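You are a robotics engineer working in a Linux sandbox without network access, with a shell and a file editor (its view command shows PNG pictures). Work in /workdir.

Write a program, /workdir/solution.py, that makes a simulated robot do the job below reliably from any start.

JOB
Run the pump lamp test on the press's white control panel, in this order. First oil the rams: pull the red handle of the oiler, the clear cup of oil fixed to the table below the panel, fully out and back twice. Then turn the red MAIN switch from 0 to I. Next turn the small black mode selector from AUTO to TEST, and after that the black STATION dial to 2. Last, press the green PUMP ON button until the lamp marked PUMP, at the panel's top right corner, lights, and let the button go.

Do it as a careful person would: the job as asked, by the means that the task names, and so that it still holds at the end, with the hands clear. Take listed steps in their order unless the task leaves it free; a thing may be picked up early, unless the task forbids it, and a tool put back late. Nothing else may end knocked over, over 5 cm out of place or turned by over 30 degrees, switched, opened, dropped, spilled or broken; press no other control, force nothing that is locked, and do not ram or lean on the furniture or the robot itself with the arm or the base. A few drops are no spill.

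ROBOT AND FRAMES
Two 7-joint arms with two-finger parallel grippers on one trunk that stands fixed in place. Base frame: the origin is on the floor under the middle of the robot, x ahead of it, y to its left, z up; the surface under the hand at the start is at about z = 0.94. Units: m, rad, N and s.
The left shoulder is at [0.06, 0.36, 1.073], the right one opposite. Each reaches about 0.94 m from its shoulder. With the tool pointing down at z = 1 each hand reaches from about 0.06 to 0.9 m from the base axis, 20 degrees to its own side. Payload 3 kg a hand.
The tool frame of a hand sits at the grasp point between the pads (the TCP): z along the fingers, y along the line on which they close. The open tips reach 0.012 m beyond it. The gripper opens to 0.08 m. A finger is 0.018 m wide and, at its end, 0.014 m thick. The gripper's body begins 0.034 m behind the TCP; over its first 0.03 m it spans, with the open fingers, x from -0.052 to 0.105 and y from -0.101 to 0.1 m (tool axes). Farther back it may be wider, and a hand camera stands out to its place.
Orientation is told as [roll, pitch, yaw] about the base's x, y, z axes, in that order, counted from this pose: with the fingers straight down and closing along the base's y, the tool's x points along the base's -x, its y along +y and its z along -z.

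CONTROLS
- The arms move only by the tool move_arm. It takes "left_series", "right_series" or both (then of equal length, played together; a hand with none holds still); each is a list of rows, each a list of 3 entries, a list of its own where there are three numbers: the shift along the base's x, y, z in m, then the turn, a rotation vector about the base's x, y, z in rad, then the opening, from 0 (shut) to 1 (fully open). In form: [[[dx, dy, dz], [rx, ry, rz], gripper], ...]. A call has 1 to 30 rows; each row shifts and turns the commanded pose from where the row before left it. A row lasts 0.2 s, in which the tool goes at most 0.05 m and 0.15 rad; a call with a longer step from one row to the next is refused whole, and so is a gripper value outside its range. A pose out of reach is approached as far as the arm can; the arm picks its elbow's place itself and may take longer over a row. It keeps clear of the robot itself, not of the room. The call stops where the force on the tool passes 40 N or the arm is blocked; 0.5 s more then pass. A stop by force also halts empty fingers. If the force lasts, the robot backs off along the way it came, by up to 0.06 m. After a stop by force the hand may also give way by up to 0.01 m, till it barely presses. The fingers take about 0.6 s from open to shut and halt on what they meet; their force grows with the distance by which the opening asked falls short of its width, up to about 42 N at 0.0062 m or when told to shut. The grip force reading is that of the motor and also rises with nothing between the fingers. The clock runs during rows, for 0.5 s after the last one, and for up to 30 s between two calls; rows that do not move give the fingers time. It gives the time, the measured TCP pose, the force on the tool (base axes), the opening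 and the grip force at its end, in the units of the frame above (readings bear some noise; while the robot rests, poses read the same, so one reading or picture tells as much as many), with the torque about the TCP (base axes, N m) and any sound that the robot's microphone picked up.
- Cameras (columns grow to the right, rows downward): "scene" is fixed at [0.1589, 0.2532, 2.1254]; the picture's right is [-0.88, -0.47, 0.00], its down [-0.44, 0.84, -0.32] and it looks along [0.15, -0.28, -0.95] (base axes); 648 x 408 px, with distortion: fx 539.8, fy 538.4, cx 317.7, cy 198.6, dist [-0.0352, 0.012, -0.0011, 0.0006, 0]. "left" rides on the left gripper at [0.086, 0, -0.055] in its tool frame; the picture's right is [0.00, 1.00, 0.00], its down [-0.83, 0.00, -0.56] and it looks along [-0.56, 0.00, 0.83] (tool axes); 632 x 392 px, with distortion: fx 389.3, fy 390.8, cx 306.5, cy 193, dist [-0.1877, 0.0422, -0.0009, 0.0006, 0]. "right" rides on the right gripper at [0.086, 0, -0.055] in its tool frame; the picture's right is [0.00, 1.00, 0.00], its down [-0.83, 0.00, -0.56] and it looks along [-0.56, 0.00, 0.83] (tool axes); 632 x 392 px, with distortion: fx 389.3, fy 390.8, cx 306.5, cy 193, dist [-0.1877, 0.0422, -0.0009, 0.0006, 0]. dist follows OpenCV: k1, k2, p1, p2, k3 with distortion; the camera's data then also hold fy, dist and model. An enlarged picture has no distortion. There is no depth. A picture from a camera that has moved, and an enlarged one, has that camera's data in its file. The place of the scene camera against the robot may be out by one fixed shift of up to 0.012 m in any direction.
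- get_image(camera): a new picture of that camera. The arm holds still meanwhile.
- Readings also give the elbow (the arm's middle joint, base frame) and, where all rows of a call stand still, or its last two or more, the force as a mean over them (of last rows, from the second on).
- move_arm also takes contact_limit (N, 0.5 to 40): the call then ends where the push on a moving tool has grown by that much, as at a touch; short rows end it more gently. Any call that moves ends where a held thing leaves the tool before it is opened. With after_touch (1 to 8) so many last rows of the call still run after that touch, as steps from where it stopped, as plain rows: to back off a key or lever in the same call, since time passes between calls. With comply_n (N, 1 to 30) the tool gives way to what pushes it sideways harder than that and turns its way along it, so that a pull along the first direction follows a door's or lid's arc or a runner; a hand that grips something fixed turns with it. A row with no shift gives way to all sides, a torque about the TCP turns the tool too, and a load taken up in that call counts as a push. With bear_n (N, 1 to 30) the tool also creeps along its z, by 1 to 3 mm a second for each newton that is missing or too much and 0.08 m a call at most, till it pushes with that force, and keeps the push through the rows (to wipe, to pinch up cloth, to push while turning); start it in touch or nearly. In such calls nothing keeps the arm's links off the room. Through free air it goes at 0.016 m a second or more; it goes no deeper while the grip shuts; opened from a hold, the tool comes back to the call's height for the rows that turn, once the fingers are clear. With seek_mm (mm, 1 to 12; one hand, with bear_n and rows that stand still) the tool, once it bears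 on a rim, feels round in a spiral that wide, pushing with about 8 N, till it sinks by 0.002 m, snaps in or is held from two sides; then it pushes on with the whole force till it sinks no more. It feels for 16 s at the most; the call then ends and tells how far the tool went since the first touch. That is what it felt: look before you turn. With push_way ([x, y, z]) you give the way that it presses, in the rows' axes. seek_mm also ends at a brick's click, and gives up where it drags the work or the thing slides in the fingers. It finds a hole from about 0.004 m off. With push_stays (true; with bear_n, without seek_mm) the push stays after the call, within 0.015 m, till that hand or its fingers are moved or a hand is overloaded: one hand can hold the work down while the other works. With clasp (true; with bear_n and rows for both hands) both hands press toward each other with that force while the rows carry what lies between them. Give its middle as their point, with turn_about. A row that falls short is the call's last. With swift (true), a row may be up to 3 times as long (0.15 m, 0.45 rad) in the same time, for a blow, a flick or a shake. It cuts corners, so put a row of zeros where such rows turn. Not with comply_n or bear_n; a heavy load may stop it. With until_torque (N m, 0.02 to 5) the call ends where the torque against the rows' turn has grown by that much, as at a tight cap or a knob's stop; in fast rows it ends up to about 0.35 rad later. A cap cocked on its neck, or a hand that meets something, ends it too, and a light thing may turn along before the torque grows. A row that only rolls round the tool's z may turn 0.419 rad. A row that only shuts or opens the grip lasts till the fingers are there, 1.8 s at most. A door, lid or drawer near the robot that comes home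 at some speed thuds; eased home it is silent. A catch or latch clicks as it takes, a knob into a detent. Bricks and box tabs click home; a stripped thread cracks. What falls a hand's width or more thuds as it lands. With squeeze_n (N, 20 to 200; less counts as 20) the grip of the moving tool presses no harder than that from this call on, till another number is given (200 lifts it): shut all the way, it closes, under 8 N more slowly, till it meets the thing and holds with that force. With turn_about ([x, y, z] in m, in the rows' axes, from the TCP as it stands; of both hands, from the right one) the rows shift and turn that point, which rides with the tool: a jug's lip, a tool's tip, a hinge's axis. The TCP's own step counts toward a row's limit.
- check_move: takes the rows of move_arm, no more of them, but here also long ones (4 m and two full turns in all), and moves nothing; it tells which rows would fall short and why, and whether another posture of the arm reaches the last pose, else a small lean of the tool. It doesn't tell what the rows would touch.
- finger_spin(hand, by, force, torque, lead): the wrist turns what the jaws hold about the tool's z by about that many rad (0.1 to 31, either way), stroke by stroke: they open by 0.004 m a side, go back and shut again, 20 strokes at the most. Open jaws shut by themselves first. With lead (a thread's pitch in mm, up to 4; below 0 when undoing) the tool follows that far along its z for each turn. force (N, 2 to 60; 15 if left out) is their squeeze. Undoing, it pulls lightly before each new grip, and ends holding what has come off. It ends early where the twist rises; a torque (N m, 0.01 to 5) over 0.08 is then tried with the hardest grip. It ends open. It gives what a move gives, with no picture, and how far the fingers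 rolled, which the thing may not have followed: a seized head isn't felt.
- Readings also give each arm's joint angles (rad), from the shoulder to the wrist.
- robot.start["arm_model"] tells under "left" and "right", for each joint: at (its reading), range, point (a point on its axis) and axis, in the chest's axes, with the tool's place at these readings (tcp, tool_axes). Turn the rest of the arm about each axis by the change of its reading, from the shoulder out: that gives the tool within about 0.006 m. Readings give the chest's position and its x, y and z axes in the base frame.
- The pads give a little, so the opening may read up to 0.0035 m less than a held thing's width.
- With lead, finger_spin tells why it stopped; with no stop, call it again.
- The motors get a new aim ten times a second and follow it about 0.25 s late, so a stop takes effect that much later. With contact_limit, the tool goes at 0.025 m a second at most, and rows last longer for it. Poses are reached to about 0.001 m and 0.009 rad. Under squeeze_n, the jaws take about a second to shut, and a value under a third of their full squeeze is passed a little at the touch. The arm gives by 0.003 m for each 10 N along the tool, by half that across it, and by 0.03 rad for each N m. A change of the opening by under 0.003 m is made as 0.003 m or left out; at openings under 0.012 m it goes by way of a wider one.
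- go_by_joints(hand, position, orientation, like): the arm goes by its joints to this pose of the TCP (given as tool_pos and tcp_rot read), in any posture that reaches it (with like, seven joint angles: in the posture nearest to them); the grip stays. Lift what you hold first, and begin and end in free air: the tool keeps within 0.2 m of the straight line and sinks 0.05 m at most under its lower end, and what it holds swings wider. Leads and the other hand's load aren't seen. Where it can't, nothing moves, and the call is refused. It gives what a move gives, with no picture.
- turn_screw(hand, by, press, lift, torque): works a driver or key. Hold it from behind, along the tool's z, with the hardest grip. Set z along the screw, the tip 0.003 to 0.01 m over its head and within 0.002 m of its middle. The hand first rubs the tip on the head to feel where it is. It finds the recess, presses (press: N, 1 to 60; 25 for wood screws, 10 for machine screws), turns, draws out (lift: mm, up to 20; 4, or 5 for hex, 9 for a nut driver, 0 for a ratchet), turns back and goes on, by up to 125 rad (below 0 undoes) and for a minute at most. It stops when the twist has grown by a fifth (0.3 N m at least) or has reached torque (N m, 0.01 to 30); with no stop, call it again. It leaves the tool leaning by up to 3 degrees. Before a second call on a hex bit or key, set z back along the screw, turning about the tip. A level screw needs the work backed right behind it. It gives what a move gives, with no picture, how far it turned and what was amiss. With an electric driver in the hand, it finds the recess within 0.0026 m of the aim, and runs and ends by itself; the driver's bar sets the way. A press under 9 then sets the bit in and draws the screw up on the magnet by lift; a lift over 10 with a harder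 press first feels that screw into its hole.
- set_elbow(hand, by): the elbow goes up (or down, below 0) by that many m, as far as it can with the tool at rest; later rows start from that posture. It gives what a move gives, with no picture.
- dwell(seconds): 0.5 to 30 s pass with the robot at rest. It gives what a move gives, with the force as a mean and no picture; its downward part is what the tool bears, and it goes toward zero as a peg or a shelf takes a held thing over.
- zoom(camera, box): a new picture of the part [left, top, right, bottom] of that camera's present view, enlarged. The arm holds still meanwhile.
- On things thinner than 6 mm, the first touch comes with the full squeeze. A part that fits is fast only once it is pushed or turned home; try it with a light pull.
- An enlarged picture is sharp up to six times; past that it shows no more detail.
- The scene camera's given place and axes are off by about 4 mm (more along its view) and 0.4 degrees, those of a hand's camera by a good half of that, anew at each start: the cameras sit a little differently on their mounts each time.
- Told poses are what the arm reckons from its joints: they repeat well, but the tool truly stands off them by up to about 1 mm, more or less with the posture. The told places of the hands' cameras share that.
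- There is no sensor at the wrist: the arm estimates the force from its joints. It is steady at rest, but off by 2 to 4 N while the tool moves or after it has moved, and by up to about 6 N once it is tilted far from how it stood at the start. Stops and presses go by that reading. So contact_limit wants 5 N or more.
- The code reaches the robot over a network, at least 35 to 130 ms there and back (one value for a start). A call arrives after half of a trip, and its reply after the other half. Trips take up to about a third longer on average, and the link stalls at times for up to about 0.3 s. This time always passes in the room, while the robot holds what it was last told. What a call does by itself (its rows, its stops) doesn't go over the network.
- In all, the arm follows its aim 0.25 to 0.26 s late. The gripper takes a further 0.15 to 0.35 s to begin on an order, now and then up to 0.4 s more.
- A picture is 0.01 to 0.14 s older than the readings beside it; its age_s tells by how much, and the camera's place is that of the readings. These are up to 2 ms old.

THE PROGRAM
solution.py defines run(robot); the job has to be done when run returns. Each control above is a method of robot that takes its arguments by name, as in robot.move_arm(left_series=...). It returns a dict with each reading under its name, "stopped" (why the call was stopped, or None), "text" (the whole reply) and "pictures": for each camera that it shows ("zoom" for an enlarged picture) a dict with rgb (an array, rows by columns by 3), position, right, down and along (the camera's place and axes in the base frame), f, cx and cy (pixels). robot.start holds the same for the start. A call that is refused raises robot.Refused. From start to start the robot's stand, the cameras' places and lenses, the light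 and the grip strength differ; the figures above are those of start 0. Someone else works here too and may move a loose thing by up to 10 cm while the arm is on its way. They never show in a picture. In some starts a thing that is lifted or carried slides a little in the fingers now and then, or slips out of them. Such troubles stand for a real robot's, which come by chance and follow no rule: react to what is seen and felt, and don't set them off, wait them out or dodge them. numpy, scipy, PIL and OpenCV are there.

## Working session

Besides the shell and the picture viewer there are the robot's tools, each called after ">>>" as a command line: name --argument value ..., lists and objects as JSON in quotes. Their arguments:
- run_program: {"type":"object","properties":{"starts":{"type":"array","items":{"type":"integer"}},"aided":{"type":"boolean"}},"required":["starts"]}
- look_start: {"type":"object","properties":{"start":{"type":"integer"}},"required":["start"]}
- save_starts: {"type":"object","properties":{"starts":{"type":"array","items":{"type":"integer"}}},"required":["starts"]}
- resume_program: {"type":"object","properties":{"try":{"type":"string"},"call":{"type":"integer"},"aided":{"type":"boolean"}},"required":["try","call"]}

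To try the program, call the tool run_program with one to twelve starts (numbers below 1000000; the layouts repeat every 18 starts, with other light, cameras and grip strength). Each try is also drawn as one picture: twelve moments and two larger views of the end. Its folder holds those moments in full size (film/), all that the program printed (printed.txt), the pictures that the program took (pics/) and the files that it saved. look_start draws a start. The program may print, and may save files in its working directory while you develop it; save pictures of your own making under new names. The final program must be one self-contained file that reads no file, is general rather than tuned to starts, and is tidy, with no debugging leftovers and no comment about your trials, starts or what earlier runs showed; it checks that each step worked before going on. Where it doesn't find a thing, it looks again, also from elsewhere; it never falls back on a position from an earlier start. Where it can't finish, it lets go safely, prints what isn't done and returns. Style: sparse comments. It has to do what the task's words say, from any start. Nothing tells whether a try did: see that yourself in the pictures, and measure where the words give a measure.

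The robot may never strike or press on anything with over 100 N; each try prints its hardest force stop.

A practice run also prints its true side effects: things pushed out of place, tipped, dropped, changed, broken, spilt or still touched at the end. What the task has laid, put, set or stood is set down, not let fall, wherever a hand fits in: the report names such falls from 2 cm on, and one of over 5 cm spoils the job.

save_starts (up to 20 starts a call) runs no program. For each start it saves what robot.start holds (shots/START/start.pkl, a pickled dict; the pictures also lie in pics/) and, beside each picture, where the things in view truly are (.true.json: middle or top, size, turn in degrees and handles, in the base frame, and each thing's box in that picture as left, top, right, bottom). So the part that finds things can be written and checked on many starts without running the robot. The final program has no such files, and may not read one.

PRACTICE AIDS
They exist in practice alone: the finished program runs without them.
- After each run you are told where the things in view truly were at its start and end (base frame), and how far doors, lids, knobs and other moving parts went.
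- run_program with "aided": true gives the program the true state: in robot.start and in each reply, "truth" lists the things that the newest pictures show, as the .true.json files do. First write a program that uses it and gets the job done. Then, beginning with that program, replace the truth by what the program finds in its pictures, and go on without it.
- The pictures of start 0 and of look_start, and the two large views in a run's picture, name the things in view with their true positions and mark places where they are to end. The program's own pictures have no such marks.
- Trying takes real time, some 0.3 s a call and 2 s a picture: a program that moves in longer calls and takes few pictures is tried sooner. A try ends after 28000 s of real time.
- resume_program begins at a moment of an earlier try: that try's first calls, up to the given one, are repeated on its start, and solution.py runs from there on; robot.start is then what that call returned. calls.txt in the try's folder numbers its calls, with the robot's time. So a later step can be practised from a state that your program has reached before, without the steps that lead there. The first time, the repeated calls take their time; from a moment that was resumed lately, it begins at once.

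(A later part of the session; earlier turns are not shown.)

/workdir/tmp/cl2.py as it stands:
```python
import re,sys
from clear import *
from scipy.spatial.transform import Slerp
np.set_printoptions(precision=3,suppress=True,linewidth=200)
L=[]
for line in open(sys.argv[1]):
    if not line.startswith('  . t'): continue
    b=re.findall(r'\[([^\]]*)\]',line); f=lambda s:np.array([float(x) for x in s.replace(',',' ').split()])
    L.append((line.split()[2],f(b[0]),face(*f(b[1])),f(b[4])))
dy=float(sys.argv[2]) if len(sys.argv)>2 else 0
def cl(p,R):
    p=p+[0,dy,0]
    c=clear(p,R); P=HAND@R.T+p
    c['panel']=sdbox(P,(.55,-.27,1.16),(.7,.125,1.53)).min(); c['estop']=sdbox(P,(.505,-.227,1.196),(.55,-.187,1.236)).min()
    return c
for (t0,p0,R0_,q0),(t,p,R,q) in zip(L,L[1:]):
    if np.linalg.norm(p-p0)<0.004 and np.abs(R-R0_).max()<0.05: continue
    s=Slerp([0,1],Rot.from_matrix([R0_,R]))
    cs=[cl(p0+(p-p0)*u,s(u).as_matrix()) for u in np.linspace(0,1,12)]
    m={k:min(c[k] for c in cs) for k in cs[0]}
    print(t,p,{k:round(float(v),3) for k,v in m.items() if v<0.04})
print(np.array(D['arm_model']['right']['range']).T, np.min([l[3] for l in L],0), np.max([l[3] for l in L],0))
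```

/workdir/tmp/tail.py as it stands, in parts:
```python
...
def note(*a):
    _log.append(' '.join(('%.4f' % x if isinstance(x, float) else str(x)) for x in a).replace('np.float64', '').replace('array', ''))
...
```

```bash
cd /workdir; sed -n 420,800p tmp/main.py
```

```text
    shapes, bearings = [], []
    for mark in (strokes & (labels == n + 1) for n in range(count)):
        offset = patch.grid[mark].mean(0) - spot
        if 0.005 < np.ptp(patch.grid[mark, 1]) < 0.02 and np.linalg.norm(offset) < 0.045:
            shapes.append(glyph(ink * mark))
            bearings.append(bearing(offset))
    if len(shapes) < len(words):
        return None
    drawn = [cv2.putText(np.zeros((80, 240), np.uint8), word, (10, 60), cv2.FONT_HERSHEY_SIMPLEX, 2, 1, 7)
             for word in words]
    likeness = np.array([glyph(word) for word in drawn]) @ np.transpose(shapes)
    chosen = linear_sum_assignment(likeness, maximize=True)
    note("labels", words, likeness[chosen], np.array(bearings)[chosen[1]])
    if likeness[chosen].min() < 0.55:
        return None
    return {word: bearings[n] for word, n in zip(words, chosen[1])}


def find_settings(views, panel, main):
    """MAIN, the mode selector and the STATION dial, each with the angle to set; or None."""
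    def labelled(knobs, *words):
        for knob in knobs:
            if labels := read_labels(views, panel, knob.spot, knob.radius, words):
                return knob, labels
        return None, None

    black = find_knobs(views, panel, main, "dark")
    switch, marks = labelled(find_knobs(views, panel, main, "red"), "0", "I")
    mode, modes = labelled(black, "AUTO", "TEST")
    station, stations = labelled(black[::-1], "1", "2", "3", "4")
    if not (switch and mode and station):
        return None
    # The two words stand wider apart than the selector's two stops.
    return {"MAIN": (switch, marks["I"]),
            "mode": (mode, np.copysign(mode.angle, modes["TEST"])),
            "STATION": (station, stations["2"])}


def find_button(views, panel):
    """The middle of the green button, or None."""
    found = [thing.centre for thing in locate(views, "green")
             if 0.015 < thing.width < 0.04 and 0 < panel.height(thing.centre) < 0.025]
    return np.median(found, 0) if found else None


def find_lamp(view, panel, spot):
    """The unlit round lens over the word PUMP that is nearest to the top right corner, or None."""
    lamps = []
    for lens in map(Blob.of, Patch([view], panel, spot, 0.2, 0.0008, LENS_HEIGHT).outlines("dark", 0.005)):
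        if 0.014 < lens.width and lens.length < min(0.04, 1.5 * lens.width):
            note("lens", lens)
            label = read_labels([view], panel, lens.centre, lens.length / 2 + 0.006, ["PUMP"])
            if label and abs(label["PUMP"]) > 150:
                lamps.append(lens.centre)
    return max(lamps, key=np.sum, default=None)


def lamp_level(view, panel, lamp):
    return np.median(Patch([view], panel, lamp, 0.006, 0.001, LENS_HEIGHT).images[..., 1])


# ---------------------------------------------------------------- the oiler

@dataclass
class Handle:
    """A level red bar; heading is the way in which its rod goes into the oiler."""
    centre: np.ndarray
    heading: float
    length: float
    thickness: float

    @property
    def inward(self):
        return facing(self.heading)[:, 2]

    def grip(self, short_by, rise=0.0):
        """A pose at the bar's right half, slanted so that the hand clears the table, the rod and the cup."""
        tool = facing(self.heading, -90, 38)
        place = self.centre + 0.3 * self.length * np.cross(self.inward, UP)
        return place - short_by * tool[:, 2] + rise * UP, tool


def fit_handle(views, handle):
    """The handle refined by its outline, or None."""
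    def model(x):
        up, side, inward = facing(x[3]).T
        rim = x[:3] + x[5] / 2 * CIRCLE @ [up, inward]
        return [np.vstack([rim - side * x[4] / 2, rim + side * x[4] / 2])]

    guess = np.r_[handle.centre, handle.heading, handle.length, handle.thickness]
    x, support = fit_solids(model, guess, np.array([0.004, 0.004, 0.004, 5, 0.004, 0.002]), views)
    note('handle', x, support, len(views))
    return Handle(x[:3], *x[3:]) if support > 60 * len(views) else None


def find_handle(views, panel, below):
    """The straight red bar that stands out lower than the panel, or None."""
    bars = [thing for thing in locate(views, "red") if thing.centre[2] < below and thing.fill > 0.75
            and 0.04 < thing.length < 0.11 and 2.5 * thing.width < thing.length]
    if not bars:
        return None
    bar = max(bars, key=lambda thing: thing.fill)
    return fit_handle(views, Handle(bar.centre, panel.heading, bar.length, bar.width))


# ---------------------------------------------------------------- the arm

class Hand:
    """The right arm, its gripper and its camera."""

    def __init__(self, robot):
        self.robot, self.state = robot, robot.start
        self.opening, self.mount = FULL_OPENING, np.zeros(6)

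    @property
    def tcp(self):
        return np.array(self.state["right_tool_pos"])

    @property
    def tool(self):
        return Rotation.from_euler("xyz", self.state["right_tcp_rot"]).as_matrix() @ FINGERS_DOWN

    @property
    def width(self):
        return self.state["right_gripper_width"]

    @property
    def force(self):
        return np.array(self.state["right_wrist_force"])

    def turn_to(self, tool):
        return Rotation.from_matrix(tool @ self.tool.T).as_rotvec()

    def rows(self, shift=STILL, turn=STILL, step=0.03, **options):
        """Shift and turn the commanded pose. False if the arm was stopped."""
        count = int(max(2, np.ceil(np.linalg.norm(shift) / step), np.ceil(np.linalg.norm(turn) / 0.11)))
        row = [(shift / count).tolist(), (turn / count).tolist(), self.opening / FULL_OPENING]
        for done in range(0, count, 30):
            self.state = self.robot.move_arm(right_series=[row] * min(30, count - done), **options)
            if self.state["stopped"]:
                return False
        return True

    def move(self, position, tool):
        """Go straight to a pose through free air."""
        if not self.rows(position - self.tcp, self.turn_to(tool)):
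            raise Failure("the hand met something on its way")
        if np.linalg.norm(position - self.tcp) > 0.02 or np.linalg.norm(self.turn_to(tool)) > 0.15:
            raise Failure("a pose is out of reach")

    def approach(self, position, tool):
        """Ease up to a pose. False if the hand touches something or falls short."""
        free = self.rows(position - self.tcp, self.turn_to(tool), 0.005, contact_limit=15)
        return free and np.linalg.norm(position - self.tcp) < 0.003

    def open(self, opening=OPENING):
        self.opening = opening
        for _ in range(3):
            self.rows()
            if abs(self.width - opening) < 0.004:
                return
        raise Failure("the gripper does not follow")

    def grasp(self, thickness):
        """Shut by stages, so that the pads land softly. True if they hold something that thick."""
        for self.opening in (thickness + 0.006, thickness + 0.002, thickness - 0.002, 0.0):
            self.rows()
        return self.holds(thickness)

    def holds(self, thickness):
        return abs(self.width - thickness) < 0.005

    def back_off(self, distance):
        self.rows(-distance * self.tool[:, 2], step=0.015)

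    def look(self):
        self.rows()
        picture = self.robot.get_image(camera="right")["pictures"]["right"]
        view = View(picture, self.tcp, self.tool, self.width)
        view.correct(self.mount)
        return view


# ---------------------------------------------------------------- the job

class LampTest:
    def __init__(self, hand):
        self.hand = hand
        self.panel = self.main = self.settings = self.button = None
        self.views = []

    def stand(self, right, up, off, roll=0.0, pitch=0.0, yaw=0.0):
        """Go to a pose counted from the MAIN switch."""
        self.hand.move(self.panel.point(self.main + [right, up], off), facing(self.panel.heading + yaw, roll, pitch))

    def look_from(self, *pose):
        self.stand(*pose)
        return self.hand.look()

    def locate_panel(self):
        hand, start = self.hand, self.hand.tcp
        hand.open()
        for tilt, swing, rise in ((20, 0, 0), (35, 0, -0.05), (20, 25, 0), (20, -25, 0), (5, 0, 0.04)):
            views = []
            for shift in ([-0.01, 0.02, rise], [-0.02, -0.05, rise - 0.04]):
                hand.move(start + shift, facing(180 + swing, 0, 90 + tilt))
                views.append(hand.look())
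            if not (found := find_panel(*views)):
                continue
            panel, _, agreeing = calibrate(views, *found)
            spots = [spot for view in views if (spot := find_main(view, panel, found[1])) is not None]
            note("panel", found[0].heading, found[0].distance, found[1], panel.heading, panel.distance, agreeing, spots)
            if agreeing > 30 and spots:
                self.panel, self.main = panel, np.mean(spots, 0)
                return views
        raise Failure("the control panel was not found")

    def survey(self):
        first = self.locate_panel()
        # Bring the camera round by the right, where the wrist has room to turn.
        self.stand(0.03, 0.19, 0.22, 0, 90, 270)
        self.stand(0, 0.15, 0.22, 0, 80, 350)
        self.stand(-0.06, 0.12, 0.2, 0, 40, 5)
        for aside, up, back in ((0, 0, 0), (-0.02, 0.02, 0.02), (0.03, 0, 0.04)):
            self.views = [self.look_from(aside - 0.06, up + 0.11, back + 0.17),
                          self.look_from(aside - 0.04, up + 0.08, back + 0.17, 70, 0, 5),
                          self.look_from(aside - 0.12, up + 0.07, back + 0.17, -70, 0, 12)]
            panel, mount, agreeing = calibrate(first + self.views, self.panel, self.main + [-0.06, 0.07])
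            note("calibration", panel.heading, panel.distance, mount, agreeing)
            if agreeing < 150:
                continue
            self.panel, self.hand.mount = panel, mount
            self.settings, self.button = find_settings(self.views, panel, self.main), find_button(self.views, panel)
            note("found", self.settings, self.button)
            if self.settings and self.button is not None:
                return
        raise Failure("the panel's controls were not found")

    def locate_handle(self):
        views = [self.look_from(-0.07, 0.03, 0.27, 0, 50, 10)]
        for right, up, off in ((-0.15, 0.03, 0.28), (-0.11, 0.08, 0.3), (0.02, 0.03, 0.27), (0.1, 0.03, 0.27)):
            views.append(self.look_from(right, up, off, 0, 50, 5))
            if handle := find_handle(views, self.panel, self.main[1]):
                return handle
        raise Failure("the oiler's handle was not found")

    def stroke(self, handle, home, rest):
        """Pull till the handle stops coming, then lead it home. True if it went all the way and back."""
        hand, pads = self.hand, self.hand.tool[:, 1]

        def feel():
            # Travel is taken square to the pads, where it stays true if the bar slides along them.
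            return (home - hand.tcp) @ pads / (handle.inward @ pads), (hand.force - rest) @ handle.inward

        out, pull = feel()
        for step in [0.009] + [0.003] * 30:
            free = hand.rows(-step * handle.inward, step=0.003)
            (out_before, pull_before), (out, pull) = (out, pull), feel()
            note("pull", out, pull, hand.width)
            if not hand.holds(handle.thickness):
                return False
            stalled = out_before > 0.01 and out - out_before < 0.4 * step
            at_stop = stalled and (pull > min(pull_before + 2.5, 30) or not free)
            if at_stop or pull > 35:
                break
        # The arm yields to the spring, so it takes several goes to come home.
        for _ in range(6):
            hand.rows((out + 0.001) * handle.inward, step=0.005)
            out, pull = feel()
            note("back", out, pull)
            if out < 0.0005 or pull < -2:
                break
        return at_stop and out < 0.003

    def oil_rams(self):
        hand, handle, strokes = self.hand, self.locate_handle(), 0
        for _ in range(3):
            hand.move(handle.centre - 0.06 * handle.inward + 0.11 * UP, facing(handle.heading, 0, 38))
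            views = [hand.look()]
            hand.move(*handle.grip(0.08, 0.02))
            views.append(hand.look())
            if not (seen := fit_handle(views, handle) or find_handle(views, self.panel, self.main[1])):
                continue
            handle = seen
            hand.move(*handle.grip(0.04))
            if hand.approach(*handle.grip(0.001)) and hand.grasp(handle.thickness):
                home, rest = hand.tcp, hand.force
                while strokes < 2 and self.stroke(handle, home, rest):
                    strokes += 1
            hand.open()
            hand.back_off(0.04)
            hand.move(*handle.grip(0.08, 0.02))
            if strokes == 2:
                self.stand(-0.06, 0.02, 0.27, -45, 30, 10)
                return
        raise Failure(f"the oiler made {strokes} of its 2 strokes")

    def face(self, knob, gap, roll, rise=0.0):
        """A pose with the TCP this far in front of a knob."""
        return self.panel.point(knob.spot + [0, rise], knob.height + gap), facing(self.panel.heading, roll)

    def read_pointer(self, knob):
        for gap, roll, rise in ((0.048, 0, 0.01), (0.07, 0, 0.01), (0.05, 25, 0.01)):
            self.hand.move(*self.face(knob, gap, roll, rise))
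            if seen := find_pointer([self.hand.look()], self.panel, knob.spot, knob.radius, [knob.height]):
                note("pointer", seen)
                return seen.angle
        raise Failure("a knob's pointer is not to be seen")

    def twist(self, knob, start, target):
        hand, axis = self.hand, self.panel.inward
        hand.move(*self.face(knob, TIP + 0.008, start))
        if hand.approach(*self.face(knob, -0.002, start)) and hand.grasp(BAR_WIDTH):
            for _ in range(3):
                left = hand.turn_to(facing(self.panel.heading, target)) @ axis
                if abs(left) < 0.06 or hand.rows(turn=left * axis, until_torque=1.0):
                    break
        hand.open()
        hand.back_off(TIP + 0.008)
        # Level the hand before drawing back, since a low end of it would pass over the oiler.
        hand.move(*self.face(knob, TIP + 0.008, 0, 0.01))

    def set_knob(self, name):
        knob, target = self.settings[name]
        self.hand.move(*self.face(knob, 0.08, knob.angle, 0.04))
        self.hand.move(*self.face(knob, 0.048, knob.angle))
        knob = fit_knob(self.views + [self.hand.look()], self.panel, knob) or knob
        angle = knob.angle
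        for _ in range(3):
            self.twist(knob, angle, target)
            angle = self.read_pointer(knob)
            if abs(angle - target) < 5:
                return
        raise Failure(f"the {name} knob stays {abs(angle - target):.0f} degrees from its mark")

    def locate_lamp(self):
        """The lamp, its brightness unlit, and a pose from which it is seen."""
        for pose in ((-0.03, 0.23, 0.16, 0, -20), (0.02, 0.25, 0.2, 0, -20), (0.06, 0.2, 0.16, 0, -25)):
            view = self.look_from(*pose)
            lamp = find_lamp(view, self.panel, self.main + [0.05, 0.22])
            if lamp is not None:
                return lamp, lamp_level(view, self.panel, lamp), pose
        raise Failure("the PUMP lamp was not found")

    def start_pump(self):
        hand, panel, tool = self.hand, self.panel, facing(self.panel.heading)
        spot, height = panel.spot(self.button), panel.height(self.button)
        lamp, unlit, pose = self.locate_lamp()
        hand.open(0.0)
        for force, seconds in ((9, 1.5), (13, 4), (18, 10)):
            hand.move(panel.point(spot, height + 0.07), tool)
            hand.move(panel.point(spot, height + TIP + 0.018), tool)
            if not hand.rows(0.028 * panel.inward, step=0.0015, contact_limit=force):
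                hand.state = hand.robot.dwell(seconds=seconds)
            hand.back_off(0.05)
            level = lamp_level(self.look_from(*pose), panel, lamp)
            note("lamp", lamp, unlit, level)
            if level > max(0.75, 1.7 * unlit):
                return
        raise Failure("the PUMP lamp stays dark")


def run(robot):
    hand = Hand(robot)
    test = LampTest(hand)
    steps = [("find the controls", test.survey),
             ("oil the rams", test.oil_rams),
             ("turn MAIN to I", lambda: test.set_knob("MAIN")),
             ("turn the mode selector to TEST", lambda: test.set_knob("mode")),
             ("turn STATION to 2", lambda: test.set_knob("STATION")),
             ("light the PUMP lamp", test.start_pump)]
    for done, (_, step) in enumerate(steps):
        try:
            step()
        except Exception as reason:
            print(f"Stopped: {reason}. Not done: {'; '.join(name for name, _ in steps[done:])}.")
            hand.opening = max(hand.opening, OPENING)
            hand.rows()
            hand.back_off(0.06)
            return
    print("Done: the rams are oiled, the knobs are set and the PUMP lamp is lit.")
```

```bash
cd /workdir; python3 tmp/sm.py runs/012_* | cut -c1-220; for r in runs/012_*; do python3 tmp/cl2.py $r/log.txt | tail -8; done
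```

```text
== runs/012_start25 Done: the rams are oiled, the knobs are set and the PUMP lamp is lit.
  panel 0.3102 0.5483 [0.0876 1.251 ] 0.3124 0.5483 217 [([0.1701, 1.2175]), ([0.1706, 1.217 ])]
  calibration -0.0671 0.5500 [ 0.0026  0.0009 -0.0009 -0.0032  0.0036 -0.0066] 1483
  handle [0.3156 0.0305 0.9833 0.0006 0.0637 0.0174] 339 2
  handle [ 0.3151  0.0299  0.9842 -0.0882  0.0642  0.0175] 681 2
  pull 0.0347 25.6966 0.0178 | 0.0346 29.9949 0.0176 g19.3
  pull 0.0347 25.5990 0.0174 | 0.0345 31.2980 0.0176 g19.7
  knob [  0.1648   1.2151 -90.0288   0.0212   0.0304   0.0212   0.0057] 994 4
  knob [ -0.0175   1.2646 -40.233    0.0134   0.0305   0.0133   0.0057] 731 4
  knob [ 0.0735  1.2151 59.3629  0.0193  0.0304  0.0193  0.0056] 1006 4
  lamp [0.2635 1.4848] 0.40931165 1.3710508
  labels [0.86 0.97 0.78 0.95 0.95] pointer [0.2, 39.1, -20.1] views 17 Fmax 30 at 94.9
  line min [7.0e-01 7.3e+01 9.0e+00 1.0e-02 4.8e-01] max [9.400e-01 2.770e+02 5.227e+01 2.300e-01 7.900e-01]
== runs/012_start28 Done: the rams are oiled, the knobs are set and the PUMP lamp is lit.
  panel -0.5419 0.5516 [0.0954 1.2499] 0.2290 0.5503 248 [([0.1659, 1.2184]), ([0.1664, 1.2179])]
  calibration 0.0410 0.5490 [-0.0007 -0.0004 -0.002   0.0019 -0.0054 -0.0033] 1366
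  handle [0.3139 0.0302 0.9845 0.0586 0.0634 0.0171] 338 2
  handle [ 0.314   0.0303  0.9844 -0.0638  0.0641  0.0173] 647 2
  pull 0.0348 19.2987 0.0174 | 0.0356 25.2956 0.0174 g32.5
  pull 0.0349 21.3979 0.0174 | 0.0357 27.1938 0.0174 g31.9
  knob [  0.1657   1.215  -89.6294   0.0211   0.0309   0.0208   0.0054] 931 4
  knob [ -0.0165   1.2644 -40.6773   0.0133   0.0306   0.0132   0.0057] 666 4
  knob [ 0.0744  1.2147 59.4772  0.0192  0.0304  0.0191  0.0056] 999 4
  lamp [0.2646 1.4844] 0.39901286 1.3593857
  labels [0.79 0.95 0.77 0.94 0.93] pointer [0.0, 39.5, -20.2] views 17 Fmax 31 at 90.2
  line min [7.20e-01 1.38e+02 7.99e+00 1.00e-02 5.10e-01] max [  0.89 264.    52.51   0.27   0.8 ]
== runs/012_start29 Done: the rams are oiled, the knobs are set and the PUMP lamp is lit.
  panel -0.6792 0.5535 [0.0324 1.2407] -0.4791 0.5540 189 [([0.1109, 1.2132]), ([0.1109, 1.2142])]
  calibration 0.1371 0.5494 [-0.0018  0.0021 -0.0062 -0.0001  0.0003 -0.0003] 1195
  handle [0.3152 0.0802 0.9843 0.0461 0.0637 0.0172] 336 2
  handle [0.3149 0.0801 0.9847 0.0488 0.0641 0.0174] 657 2
  pull 0.0348 21.2071 0.0176 | 0.0350 29.0091 0.0176 g27.4
  pull 0.0349 24.3065 0.0176 | 0.0349 29.9077 0.0176 g27.3
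  knob [  0.1169   1.2152 -90.0914   0.0212   0.0303   0.021    0.0058] 1027 4
  knob [ -0.0656   1.2647 -40.1162   0.0134   0.0304   0.0133   0.0057] 702 4
  knob [ 0.0257  1.2152 59.045   0.0193  0.0303  0.0192  0.0056] 989 4
  lamp [0.2157 1.4848] 0.38118118 1.2557391
  labels [0.81 0.95 0.78 0.95] pointer [0.0, 38.8, -20.5] views 17 Fmax 34 at 95.8
  line min [7.70e-01 1.39e+02 7.58e+00 1.00e-02 4.70e-01] max [9.200e-01 2.830e+02 5.219e+01 1.600e-01 7.400e-01]
== runs/012_start30 Done: the rams are oiled, the knobs are set and the PUMP lamp is lit.
  panel -0.7011 0.5481 [0.0422 1.2533] -0.4791 0.5487 195 [([0.1122, 1.2173]), ([0.1122, 1.2173])]
  calibration -0.0568 0.5497 [-0.0005  0.0021 -0.0013 -0.0012  0.0018  0.001 ] 1257
  handle [ 0.3154  0.0801  0.9854 -0.0744  0.0633  0.0173] 338 2
  handle [0.3151 0.0799 0.9839 0.1801 0.0642 0.0175] 672 2
  pull 0.0338 22.3159 0.0175 | 0.0350 29.1203 0.0175 g30.1
  pull 0.0348 21.9103 0.0175 | 0.0348 28.7156 0.0175 g30.3
  knob [  0.1149   1.2156 -89.4013   0.0211   0.0304   0.021    0.0056] 995 4
  knob [ -0.0675   1.2648 -39.9921   0.0134   0.0303   0.0133   0.0056] 767 4
  knob [ 0.0236  1.2157 59.4537  0.0193  0.0304  0.0191  0.0056] 1013 4
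  lamp [0.2123 1.4847] 0.34982377 1.3293138
  labels [0.81 0.97 0.78 0.95 0.95] pointer [0.4, 38.4, -21.1] views 17 Fmax 31 at 78.7
  line min [7.20e-01 4.60e+01 9.19e+00 1.00e-02 4.90e-01] max [9.800e-01 2.810e+02 5.284e+01 1.800e-01 9.800e-01]
184.4 [ 0.39  -0.141  1.448] {}
189.2 [0.472 0.017 1.346] {}
190.2 [0.513 0.017 1.345] {}
194.1 [0.53  0.018 1.344] {}
197.6 [0.482 0.017 1.344] {}
199.6 [ 0.389 -0.14   1.447] {}
[[-2.862 -1.728 -2.862  0.105 -2.862 -0.576 -3.648]
 [ 2.862  1.728  2.862  3.037  2.862  3.124  2.077]] [ 0.26 -1.15 -0.26  1.41 -2.29  0.62 -2.74] [ 1.16 -0.22  0.62  2.83  0.06  2.1   0.46]
167.2 [ 0.389 -0.136  1.448] {}
172.0 [0.472 0.018 1.344] {}
173.0 [0.512 0.018 1.344] {}
176.7 [0.529 0.018 1.344] {}
180.1 [0.481 0.017 1.344] {}
182.1 [ 0.389 -0.136  1.448] {}
[[-2.862 -1.728 -2.862  0.105 -2.862 -0.576 -3.648]
 [ 2.862  1.728  2.862  3.037  2.862  3.124  2.077]] [ 0.25 -1.14 -0.25  1.43 -2.29  0.6  -2.75] [ 1.14 -0.22  0.64  2.82  0.06  2.1   0.44]
174.9 [ 0.389 -0.08   1.444] {'lid': 0.036}
179.8 [0.472 0.067 1.344] {}
180.9 [0.511 0.067 1.345] {}
184.8 [0.53  0.067 1.345] {}
188.4 [0.481 0.068 1.345] {}
190.4 [ 0.39  -0.081  1.444] {}
[[-2.862 -1.728 -2.862  0.105 -2.862 -0.576 -3.648]
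 [ 2.862  1.728  2.862  3.037  2.862  3.124  2.077]] [ 0.58 -0.9  -0.32  1.35 -2.2   0.82 -2.65] [ 1.36 -0.06  0.31  2.69  0.04  2.09  0.77]
173.4 [ 0.389 -0.083  1.448] {'lid': 0.037}
178.0 [0.471 0.068 1.345] {}
179.0 [0.512 0.066 1.345] {}
182.8 [0.53  0.065 1.346] {}
186.5 [0.481 0.065 1.345] {}
188.7 [ 0.39  -0.083  1.447] {}
[[-2.862 -1.728 -2.862  0.105 -2.862 -0.576 -3.648]
 [ 2.862  1.728  2.862  3.037  2.862  3.124  2.077]] [ 0.47 -0.92 -0.24  1.31 -2.19  0.79 -2.66] [ 1.24 -0.07  0.45  2.7   0.07  2.09  0.76]
```

```bash
cd /workdir; ls runs/012_start30; cat runs/012_start30/printed.txt | head -60; grep -h lamp runs/01[12]_*/log.txt; tail -25 runs/012_start30/log.txt | cut -c1-260
```

```text
calls.txt
film
film.png
log.txt
pics
printed.txt
solution.py
v00.pkl
v00.png
v01.pkl
v01.png
v02.pkl
v02.png
v03.pkl
v03.png
v04.pkl
v04.png
v05.pkl
v05.png
v06.pkl
v06.png
v07.pkl
v07.png
v08.pkl
v08.png
v09.pkl
v09.png
v10.pkl
v10.png
v11.pkl
v11.png
v12.pkl
v12.png
v13.pkl
v13.png
v14.pkl
v14.png
v15.pkl
v15.png
v16.pkl
v16.png
Done: the rams are oiled, the knobs are set and the PUMP lamp is lit.
lamp [0.2647 1.4867] 0.391972 1.3456401
lamp [0.2131 1.4844] 0.38844973 1.2481043
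lamp [0.2141 1.4851] 0.36946982 1.3089489
lamp [0.265 1.485] 0.4059416 1.3759013
lamp [0.2144 1.4855] 0.36522898 1.3366554
lamp [0.2138 1.4838] 0.36683574 1.3274887
lamp [0.2635 1.4848] 0.40931165 1.3710508
lamp [0.2646 1.4844] 0.39901286 1.3593857
lamp [0.2157 1.4848] 0.38118118 1.2557391
lamp [0.2123 1.4847] 0.34982377 1.3293138
  . t 165.1 [ 0.522  -0.0244  1.2156] [-20.8  -0.   -0. ] F [0.3, -1.8, 1.8] T [0.51, 0.85, 0.1] w 0.0120 g 18.5000 q [ 0.81 -0.26  0.    2.37 -2.03  0.94 -1.24]  ['heard: click, click']
  . t 166.5 [ 0.5218 -0.0236  1.2158] [-20.8  -0.   -0. ] F [-1.0, -0.2, 2.2] T [0.56, 0.81, 0.16] w 0.0360 g 0.0000 q [ 0.81 -0.26  0.    2.37 -2.03  0.94 -1.24]  
  . t 167.5 [ 0.5017 -0.0234  1.2157] [-20.8  -0.    0.1] F [1.1, 0.8, 2.1] T [0.6, 0.74, -0.06] w 0.0360 g 0.0000 q [ 0.82 -0.3   0.03  2.42 -2.    0.96 -1.25]  
  . t 168.9 [ 0.4994 -0.0244  1.2263] [ 0.3  0.  -0.4] F [0.6, -0.1, 1.8] T [0.44, 0.63, 0.18] w 0.0360 g 0.1000 q [ 0.83 -0.32  0.02  2.41 -1.97  0.96 -0.92]  
  . t 169.9 [ 0.471  -0.0241  1.2251] [-0.1  0.3  0.1] F [-0.4, 0.2, 1.6] T [0.67, 0.7, 0.07] w 0.0360 g 0.0000 q [ 0.85 -0.38  0.06  2.47 -1.93  0.99 -0.94]  
  . t 170.9 [ 0.4712 -0.0244  1.2254] [-0.1  0.3 -0. ] F [-0.4, 0.2, 1.7] T [0.59, 0.67, -0.02] w 0.0360 g 0.1000 q [ 0.85 -0.38  0.06  2.47 -1.93  0.99 -0.94]  
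view 14
line 0.8250356 234 36.6419 0.0286 0.4932
pointer Knob(spot=([0.0231, 1.2155]), angle=(-21.083076639466082), radius=(0.019266441542028192), height=(0.030428106658023868))
  . t 173.4 [ 0.3889 -0.0832  1.4479] [ -0.3 -20.   -0. ] F [-0.8, -0.5, 3.2] T [0.68, 1.13, 0.13] w 0.0360 g 0.1000 q [ 0.86 -0.77  0.08  2.43 -2.    1.   -1.23]  
  . t 174.4 [ 0.3891 -0.083   1.4474] [ -0.3 -20.    0. ] F [-0.6, -0.3, 3.0] T [0.63, 1.1, 0.15] w 0.0360 g 0.0000 q [ 0.86 -0.77  0.08  2.43 -2.    1.   -1.22]  
view 15
lens Blob(centre=([0.2134, 1.4244]), length=0.02545590591430664, width=0.024890220642089844, fill=(0.7873704214319509))
labels ['PUMP'] [0.9546] [0.1283]
lens Blob(centre=([0.2123, 1.4847]), length=0.028715198516845702, width=0.025954095840454102, fill=(0.7586978138219519))
labels ['PUMP'] [0.952] [177.6478]
  . t 176.1 [ 0.3891 -0.0831  1.4474] [ -0.3 -20.   -0.1] F [-0.7, -0.5, 3.2] T [0.63, 1.12, 0.17] w 0.0000 g 23.4000 q [ 0.86 -0.77  0.08  2.43 -2.    1.   -1.22]  
  . t 178.0 [0.4713 0.0681 1.3452] [ 0.5 -0.4 -0.3] F [-0.3, 0.9, 1.8] T [0.59, 0.63, -0.02] w 0.0000 g 23.0000 q [ 0.87 -0.23  0.14  2.08 -1.72  1.03 -1.23]  
  . t 179.0 [0.5121 0.0656 1.3451] [-0.  -0.   0.3] F [-0.9, 1.2, 2.7] T [0.53, 1.0, 0.01] w 0.0000 g 23.4000 q [ 0.83 -0.17  0.1   2.01 -1.75  0.95 -1.24]  
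  . t 182.8 [0.5297 0.0654 1.3461] [-0.  -0.   0.3] F [-3.8, 0.8, 1.2] T [0.57, 0.68, 0.0] w 0.0000 g 23.4000 q [ 0.82 -0.14  0.09  1.98 -1.76  0.92 -1.23] STOP stopped in row 16 (right hand): the force on the tool changed by as much as was asked; the commande
  . t 186.5 [0.4809 0.0652 1.3453] [-0.  -0.   0.3] F [0.6, -0.1, 1.5] T [0.53, 0.8, 0.09] w 0.0000 g 23.0000 q [ 0.85 -0.22  0.14  2.07 -1.72  1.   -1.24]  
  . t 188.7 [ 0.3901 -0.0826  1.4474] [ -0.3 -19.9  -0. ] F [0.1, 0.6, 2.1] T [0.72, 0.89, 0.18] w 0.0000 g 22.8000 q [ 0.8  -0.77  0.12  2.42 -1.98  0.97 -1.21]  
  . t 189.6 [ 0.3901 -0.0827  1.4476] [ -0.3 -19.9  -0. ] F [0.1, 0.5, 2.3] T [0.75, 0.89, 0.17] w 0.0000 g 23.3000 q [ 0.8  -0.77  0.12  2.42 -1.98  0.97 -1.21]  
view 16
lamp [0.2123 1.4847] 0.34982377 1.3293138
```

View /workdir/runs/012_start30/film.png

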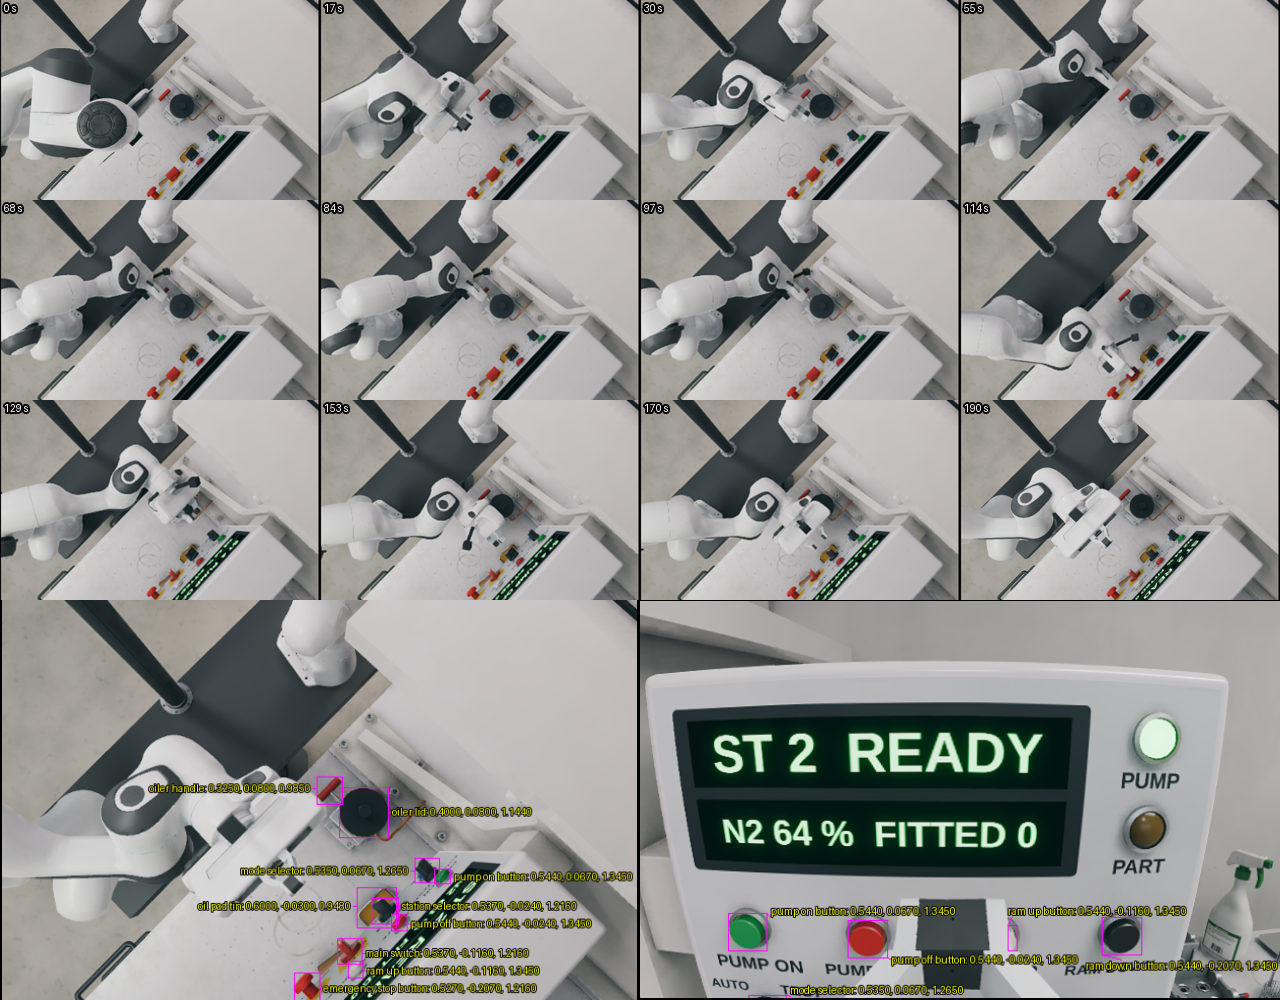

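```bash
cd /workdir; for r in runs/012_*; do echo $r; python3 tmp/cl2.py $r/log.txt | awk '/0\.00|0\.01|-0\./ && /\{.+\}/' | cut -c1-150 | grep -v "{}" | head -40; done 2>&1 | head -120; cat tmp/cl2.py
```

```text
runs/012_start25
59.4 [0.314 0.01  0.985] {'table': 0.009, 'cup': 0.025, 'lid': 0.04}
65.4 [0.309 0.011 0.985] {'table': 0.009, 'cup': 0.024, 'lid': 0.039}
80.6 [0.306 0.01  0.987] {'table': 0.016, 'cup': 0.032}
81.6 [0.312 0.01  0.987] {'table': 0.012, 'cup': 0.027, 'lid': 0.04}
82.8 [0.305 0.01  0.987] {'table': 0.012, 'cup': 0.027, 'lid': 0.04}
97.1 [0.303 0.01  0.987] {'table': 0.018, 'cup': 0.034}
98.1 [0.311 0.01  0.988] {'table': 0.013, 'cup': 0.028, 'lid': 0.04}
101.1 [0.277 0.011 1.01 ] {'table': 0.013, 'cup': 0.028, 'lid': 0.04}
110.8 [ 0.499 -0.165  1.216] {'estop': 0.04}
112.4 [ 0.522 -0.165  1.214] {'estop': 0.017}
126.0 [ 0.521 -0.166  1.216] {'estop': 0.017}
128.8 [ 0.502 -0.166  1.214] {'estop': 0.017}
129.8 [ 0.499 -0.165  1.225] {'estop': 0.036}
130.8 [ 0.471 -0.165  1.225] {'estop': 0.04}
135.2 [0.471 0.017 1.264] {'lid': 0.014}
137.9 [0.5   0.017 1.265] {'lid': 0.014}
139.6 [0.522 0.017 1.265] {'lid': 0.015}
148.5 [0.522 0.017 1.265] {'lid': 0.027}
163.3 [ 0.521 -0.074  1.214] {'estop': 0.025}
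175.9 [ 0.522 -0.075  1.215] {'lid': 0.031, 'estop': 0.018}
178.4 [ 0.501 -0.074  1.214] {'lid': 0.023, 'estop': 0.019}
179.8 [ 0.5   -0.074  1.225] {'lid': 0.023, 'estop': 0.038}
runs/012_start28
56.3 [0.313 0.01  0.985] {'table': 0.009, 'cup': 0.026}
62.5 [0.308 0.01  0.986] {'table': 0.01, 'cup': 0.025, 'lid': 0.039}
76.2 [0.308 0.01  0.986] {'table': 0.014, 'cup': 0.03}
77.2 [0.314 0.01  0.986] {'table': 0.01, 'cup': 0.026, 'lid': 0.04}
78.6 [0.308 0.011 0.986] {'table': 0.01, 'cup': 0.026, 'lid': 0.04}
92.4 [0.308 0.01  0.986] {'table': 0.014, 'cup': 0.03}
93.3 [0.314 0.01  0.986] {'table': 0.01, 'cup': 0.026, 'lid': 0.04}
96.3 [0.281 0.01  1.009] {'table': 0.01, 'cup': 0.026, 'lid': 0.04}
107.4 [ 0.52  -0.165  1.215] {'estop': 0.019}
115.8 [ 0.52  -0.165  1.216] {'estop': 0.019}
118.1 [ 0.501 -0.165  1.215] {'estop': 0.019}
119.1 [ 0.497 -0.165  1.226] {'estop': 0.038}
124.1 [0.471 0.018 1.264] {'lid': 0.012}
126.6 [0.498 0.017 1.265] {'lid': 0.013}
128.2 [0.52  0.017 1.264] {'lid': 0.014}
136.1 [0.52  0.018 1.264] {'lid': 0.026}
150.5 [ 0.52  -0.075  1.214] {'estop': 0.025}
159.1 [ 0.521 -0.074  1.216] {'lid': 0.03, 'estop': 0.019}
161.4 [ 0.501 -0.074  1.214] {'cup': 0.04, 'lid': 0.022, 'estop': 0.02}
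162.8 [ 0.498 -0.074  1.226] {'cup': 0.04, 'lid': 0.022, 'estop': 0.039}
runs/012_start29
57.2 [0.315 0.062 0.985] {'table': 0.009, 'plate': 0.028, 'cup': 0.008, 'lid': 0.03}
64.0 [0.309 0.062 0.985] {'table': 0.009, 'plate': 0.029, 'cup': 0.007, 'lid': 0.03}
79.4 [0.307 0.062 0.985] {'table': 0.015, 'plate': 0.029, 'cup': 0.015, 'lid': 0.035}
80.4 [0.313 0.062 0.985] {'table': 0.01, 'plate': 0.029, 'cup': 0.009, 'lid': 0.031}
82.6 [0.309 0.062 0.985] {'table': 0.009, 'plate': 0.029, 'cup': 0.007, 'lid': 0.03}
98.0 [0.305 0.062 0.986] {'table': 0.016, 'plate': 0.029, 'cup': 0.017, 'lid': 0.035}
99.0 [0.314 0.062 0.986] {'table': 0.01, 'plate': 0.029, 'cup': 0.008, 'lid': 0.03}
102.0 [0.28  0.062 1.01 ] {'table': 0.01, 'plate': 0.029, 'cup': 0.009, 'lid': 0.03}
113.2 [ 0.522 -0.116  1.216] {'estop': 0.026}
121.9 [ 0.522 -0.116  1.216] {'estop': 0.017}
124.3 [ 0.502 -0.116  1.216] {'estop': 0.017}
125.3 [ 0.499 -0.116  1.225] {'estop': 0.037}
154.0 [ 0.471 -0.024  1.215] {'lid': 0.033}
156.7 [ 0.499 -0.025  1.215] {'lid': 0.033}
158.3 [ 0.521 -0.025  1.216] {'lid': 0.034}
166.5 [ 0.521 -0.025  1.216] {'cup': 0.032, 'lid': 0.01}
168.9 [ 0.501 -0.025  1.215] {'cup': 0.031, 'lid': 0.007}
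170.3 [ 0.499 -0.024  1.226] {'cup': 0.031, 'lid': 0.006}
171.3 [ 0.472 -0.024  1.225] {'lid': 0.036}
174.9 [ 0.389 -0.08   1.444] {'lid': 0.036}
runs/012_start30
59.0 [0.315 0.061 0.985] {'table': 0.009, 'plate': 0.029, 'cup': 0.007, 'lid': 0.03}
65.7 [0.31  0.06  0.985] {'table': 0.009, 'plate': 0.028, 'cup': 0.007, 'lid': 0.03}
80.9 [0.307 0.06  0.985] {'table': 0.014, 'plate': 0.028, 'cup': 0.014, 'lid': 0.034}
81.9 [0.315 0.06  0.985] {'table': 0.009, 'plate': 0.028, 'cup': 0.007, 'lid': 0.03}
83.3 [0.308 0.06  0.985] {'table': 0.009, 'plate': 0.028, 'cup': 0.007, 'lid': 0.03}
97.3 [0.307 0.061 0.985] {'table': 0.015, 'plate': 0.028, 'cup': 0.015, 'lid': 0.034}
98.3 [0.314 0.06  0.985] {'table': 0.009, 'plate': 0.028, 'cup': 0.007, 'lid': 0.03}
102.0 [0.281 0.061 1.01 ] {'table': 0.01, 'plate': 0.028, 'cup': 0.008, 'lid': 0.03}
113.1 [ 0.521 -0.115  1.216] {'estop': 0.027}
121.4 [ 0.521 -0.115  1.217] {'estop': 0.018}
124.0 [ 0.501 -0.115  1.216] {'estop': 0.018}
125.0 [ 0.499 -0.115  1.226] {'estop': 0.038}
152.7 [ 0.471 -0.024  1.216] {'lid': 0.033}
155.4 [ 0.499 -0.025  1.215] {'lid': 0.034}
157.0 [ 0.522 -0.024  1.216] {'lid': 0.034}
165.1 [ 0.522 -0.024  1.216] {'cup': 0.031, 'lid': 0.009}
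167.5 [ 0.502 -0.023  1.216] {'cup': 0.031, 'lid': 0.007}
168.9 [ 0.499 -0.024  1.226] {'cup': 0.031, 'lid': 0.006}
169.9 [ 0.471 -0.024  1.225] {'lid': 0.036}
173.4 [ 0.389 -0.083  1.448] {'lid': 0.037}
import re,sys
from clear import *
from scipy.spatial.transform import Slerp
np.set_printoptions(precision=3,suppress=True,linewidth=200)
L=[]
for line in open(sys.argv[1]):
    if not line.startswith('  . t'): continue
    b=re.findall(r'\[([^\]]*)\]',line); f=lambda s:np.array([float(x) for x in s.replace(',',' ').split()])
    L.append((line.split()[2],f(b[0]),face(*f(b[1])),f(b[4])))
dy=float(sys.argv[2]) if len(sys.argv)>2 else 0
def cl(p,R):
    p=p+[0,dy,0]
    c=clear(p,R); P=HAND@R.T+p
    c['panel']=sdbox(P,(.55,-.27,1.16),(.7,.125,1.53)).min(); c['estop']=sdbox(P,(.505,-.227,1.196),(.55,-.187,1.236)).min()
    return c
for (t0,p0,R0_,q0),(t,p,R,q) in zip(L,L[1:]):
    if np.linalg.norm(p-p0)<0.004 and np.abs(R-R0_).max()<0.05: continue
    s=Slerp([0,1],Rot.from_matrix([R0_,R]))
    cs=[cl(p0+(p-p0)*u,s(u).as_matrix()) for u in np.linspace(0,1,12)]
    m={k:min(c[k] for c in cs) for k in cs[0]}
    print(t,p,{k:round(float(v),3) for k,v in m.items() if v<0.04})
print(np.array(D['arm_model']['right']['range']).T, np.min([l[3] for l in L],0), np.max([l[3] for l in L],0))
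```

```bash
cd /workdir; grep -h "STOP" runs/012_*/log.txt | cut -c170-700; tail -12 runs/012_start30/calls.txt | cut -c1-300; cat tmp/sm.py
```

```text
ed in row 16 (right hand): the force on the tool changed by as much as was asked; the commanded pose now lies on the row's line, as far along as the tool got ['heard: click', "stopped in row 16 (right hand): the force on the tool changed by as much as was asked; the commanded pose now lies on the row's line, as far along as the tool got"]
d in row 16 (right hand): the force on the tool changed by as much as was asked; the commanded pose now lies on the row's line, as far along as the tool got ['heard: click', "stopped in row 16 (right hand): the force on the tool changed by as much as was asked; the commanded pose now lies on the row's line, as far along as the tool got"]
ped in row 17 (right hand): the force on the tool changed by as much as was asked; the commanded pose now lies on the row's line, as far along as the tool got ['heard: click', "stopped in row 17 (right hand): the force on the tool changed by as much as was asked; the commanded pose now lies on the row's line, as far along as the tool got"]
in row 16 (right hand): the force on the tool changed by as much as was asked; the commanded pose now lies on the row's line, as far along as the tool got ['heard: click', "stopped in row 16 (right hand): the force on the tool changed by as much as was asked; the commanded pose now lies on the row's line, as far along as the tool got"]
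125 173.4 s move_arm
126 174.4 s move_arm
127 174.5 s get_image
128 176.1 s move_arm
129 178.0 s move_arm
130 179.0 s move_arm
131 182.8 s move_arm
132 184.9 s dwell
133 186.5 s move_arm
134 188.7 s move_arm
135 189.6 s move_arm
136 189.7 s get_image
import sys,re,glob
import numpy as np
for d in sys.argv[1:]:
    L=open(d+'/log.txt').read().split('\n')
    print('==',d, open(d+'/printed.txt').read().strip()[-200:])
    F=[];out=[]
    for i,l in enumerate(L):
        if l.startswith('  . t'):
            b=re.findall(r'\[([^\]]*)\]',l); F.append((np.linalg.norm(eval(b[2])),l.split()[2]))
            if ('STOP' in l and 'changed by as much' not in l) or 'reach' in l: out.append('!!'+l[:70]+l[l.index(' q '):][:330])
        elif l.startswith('pull'):
            if not L[i+2].startswith('pull'): out.append('pull '+L[i-2][5:]+' | '+l[5:]+' g'+L[i-1].split(' g ')[1][:4])
        elif l.startswith('panel'): out.append(l)
        elif l.startswith(('calib','handle','lamp ')): out.append(l)
        elif l.startswith('knob') and l.endswith('4'): out.append(l)
    lab=[min(map(float,re.findall(r'\[([^\]]*)\]',l)[-2].split())) for l in L if l.startswith('labels')]
    ln=np.array([list(map(float,l.split()[1:])) for l in L if l.startswith('line')])
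    pt=[round(float(re.search(r'angle=\(([^)]*)',l)[1]),1) for l in L if l.startswith('pointer')]
    print('  '+'\n  '.join(out)); print('  labels',np.round(lab,2),'pointer',pt,'views',sum(l.startswith('view') for l in L),'Fmax %.0f at %s'%max(F))
    if len(ln): print('  line min',np.abs(ln).min(0).round(2),'max',np.abs(ln).max(0).round(2))
```

```bash
cd /workdir; cat > tmp/fall.py <<'EOF'


def _skip(name, times, when=lambda *a: True):
    real, n = globals()[name], [0]
    def wrapped(*a):
        got = real(*a)
        if when(*a) and n[0] < times:
            n[0] += 1
            note("SKIPPED", name, got)
            return None
        return got
    globals()[name] = wrapped
_skip("find_settings", 2)
_skip("find_handle", 3)
_skip("find_pointer", 2, lambda views, p, s, r, h: len(h) == 1)
_skip("find_lamp", 2)
_skip("find_main", 8)
EOF
cat tmp/main.py tmp/tail.py tmp/fall.py > solution.py; python3 -m py_compile solution.py
```

```text
(no output)
```

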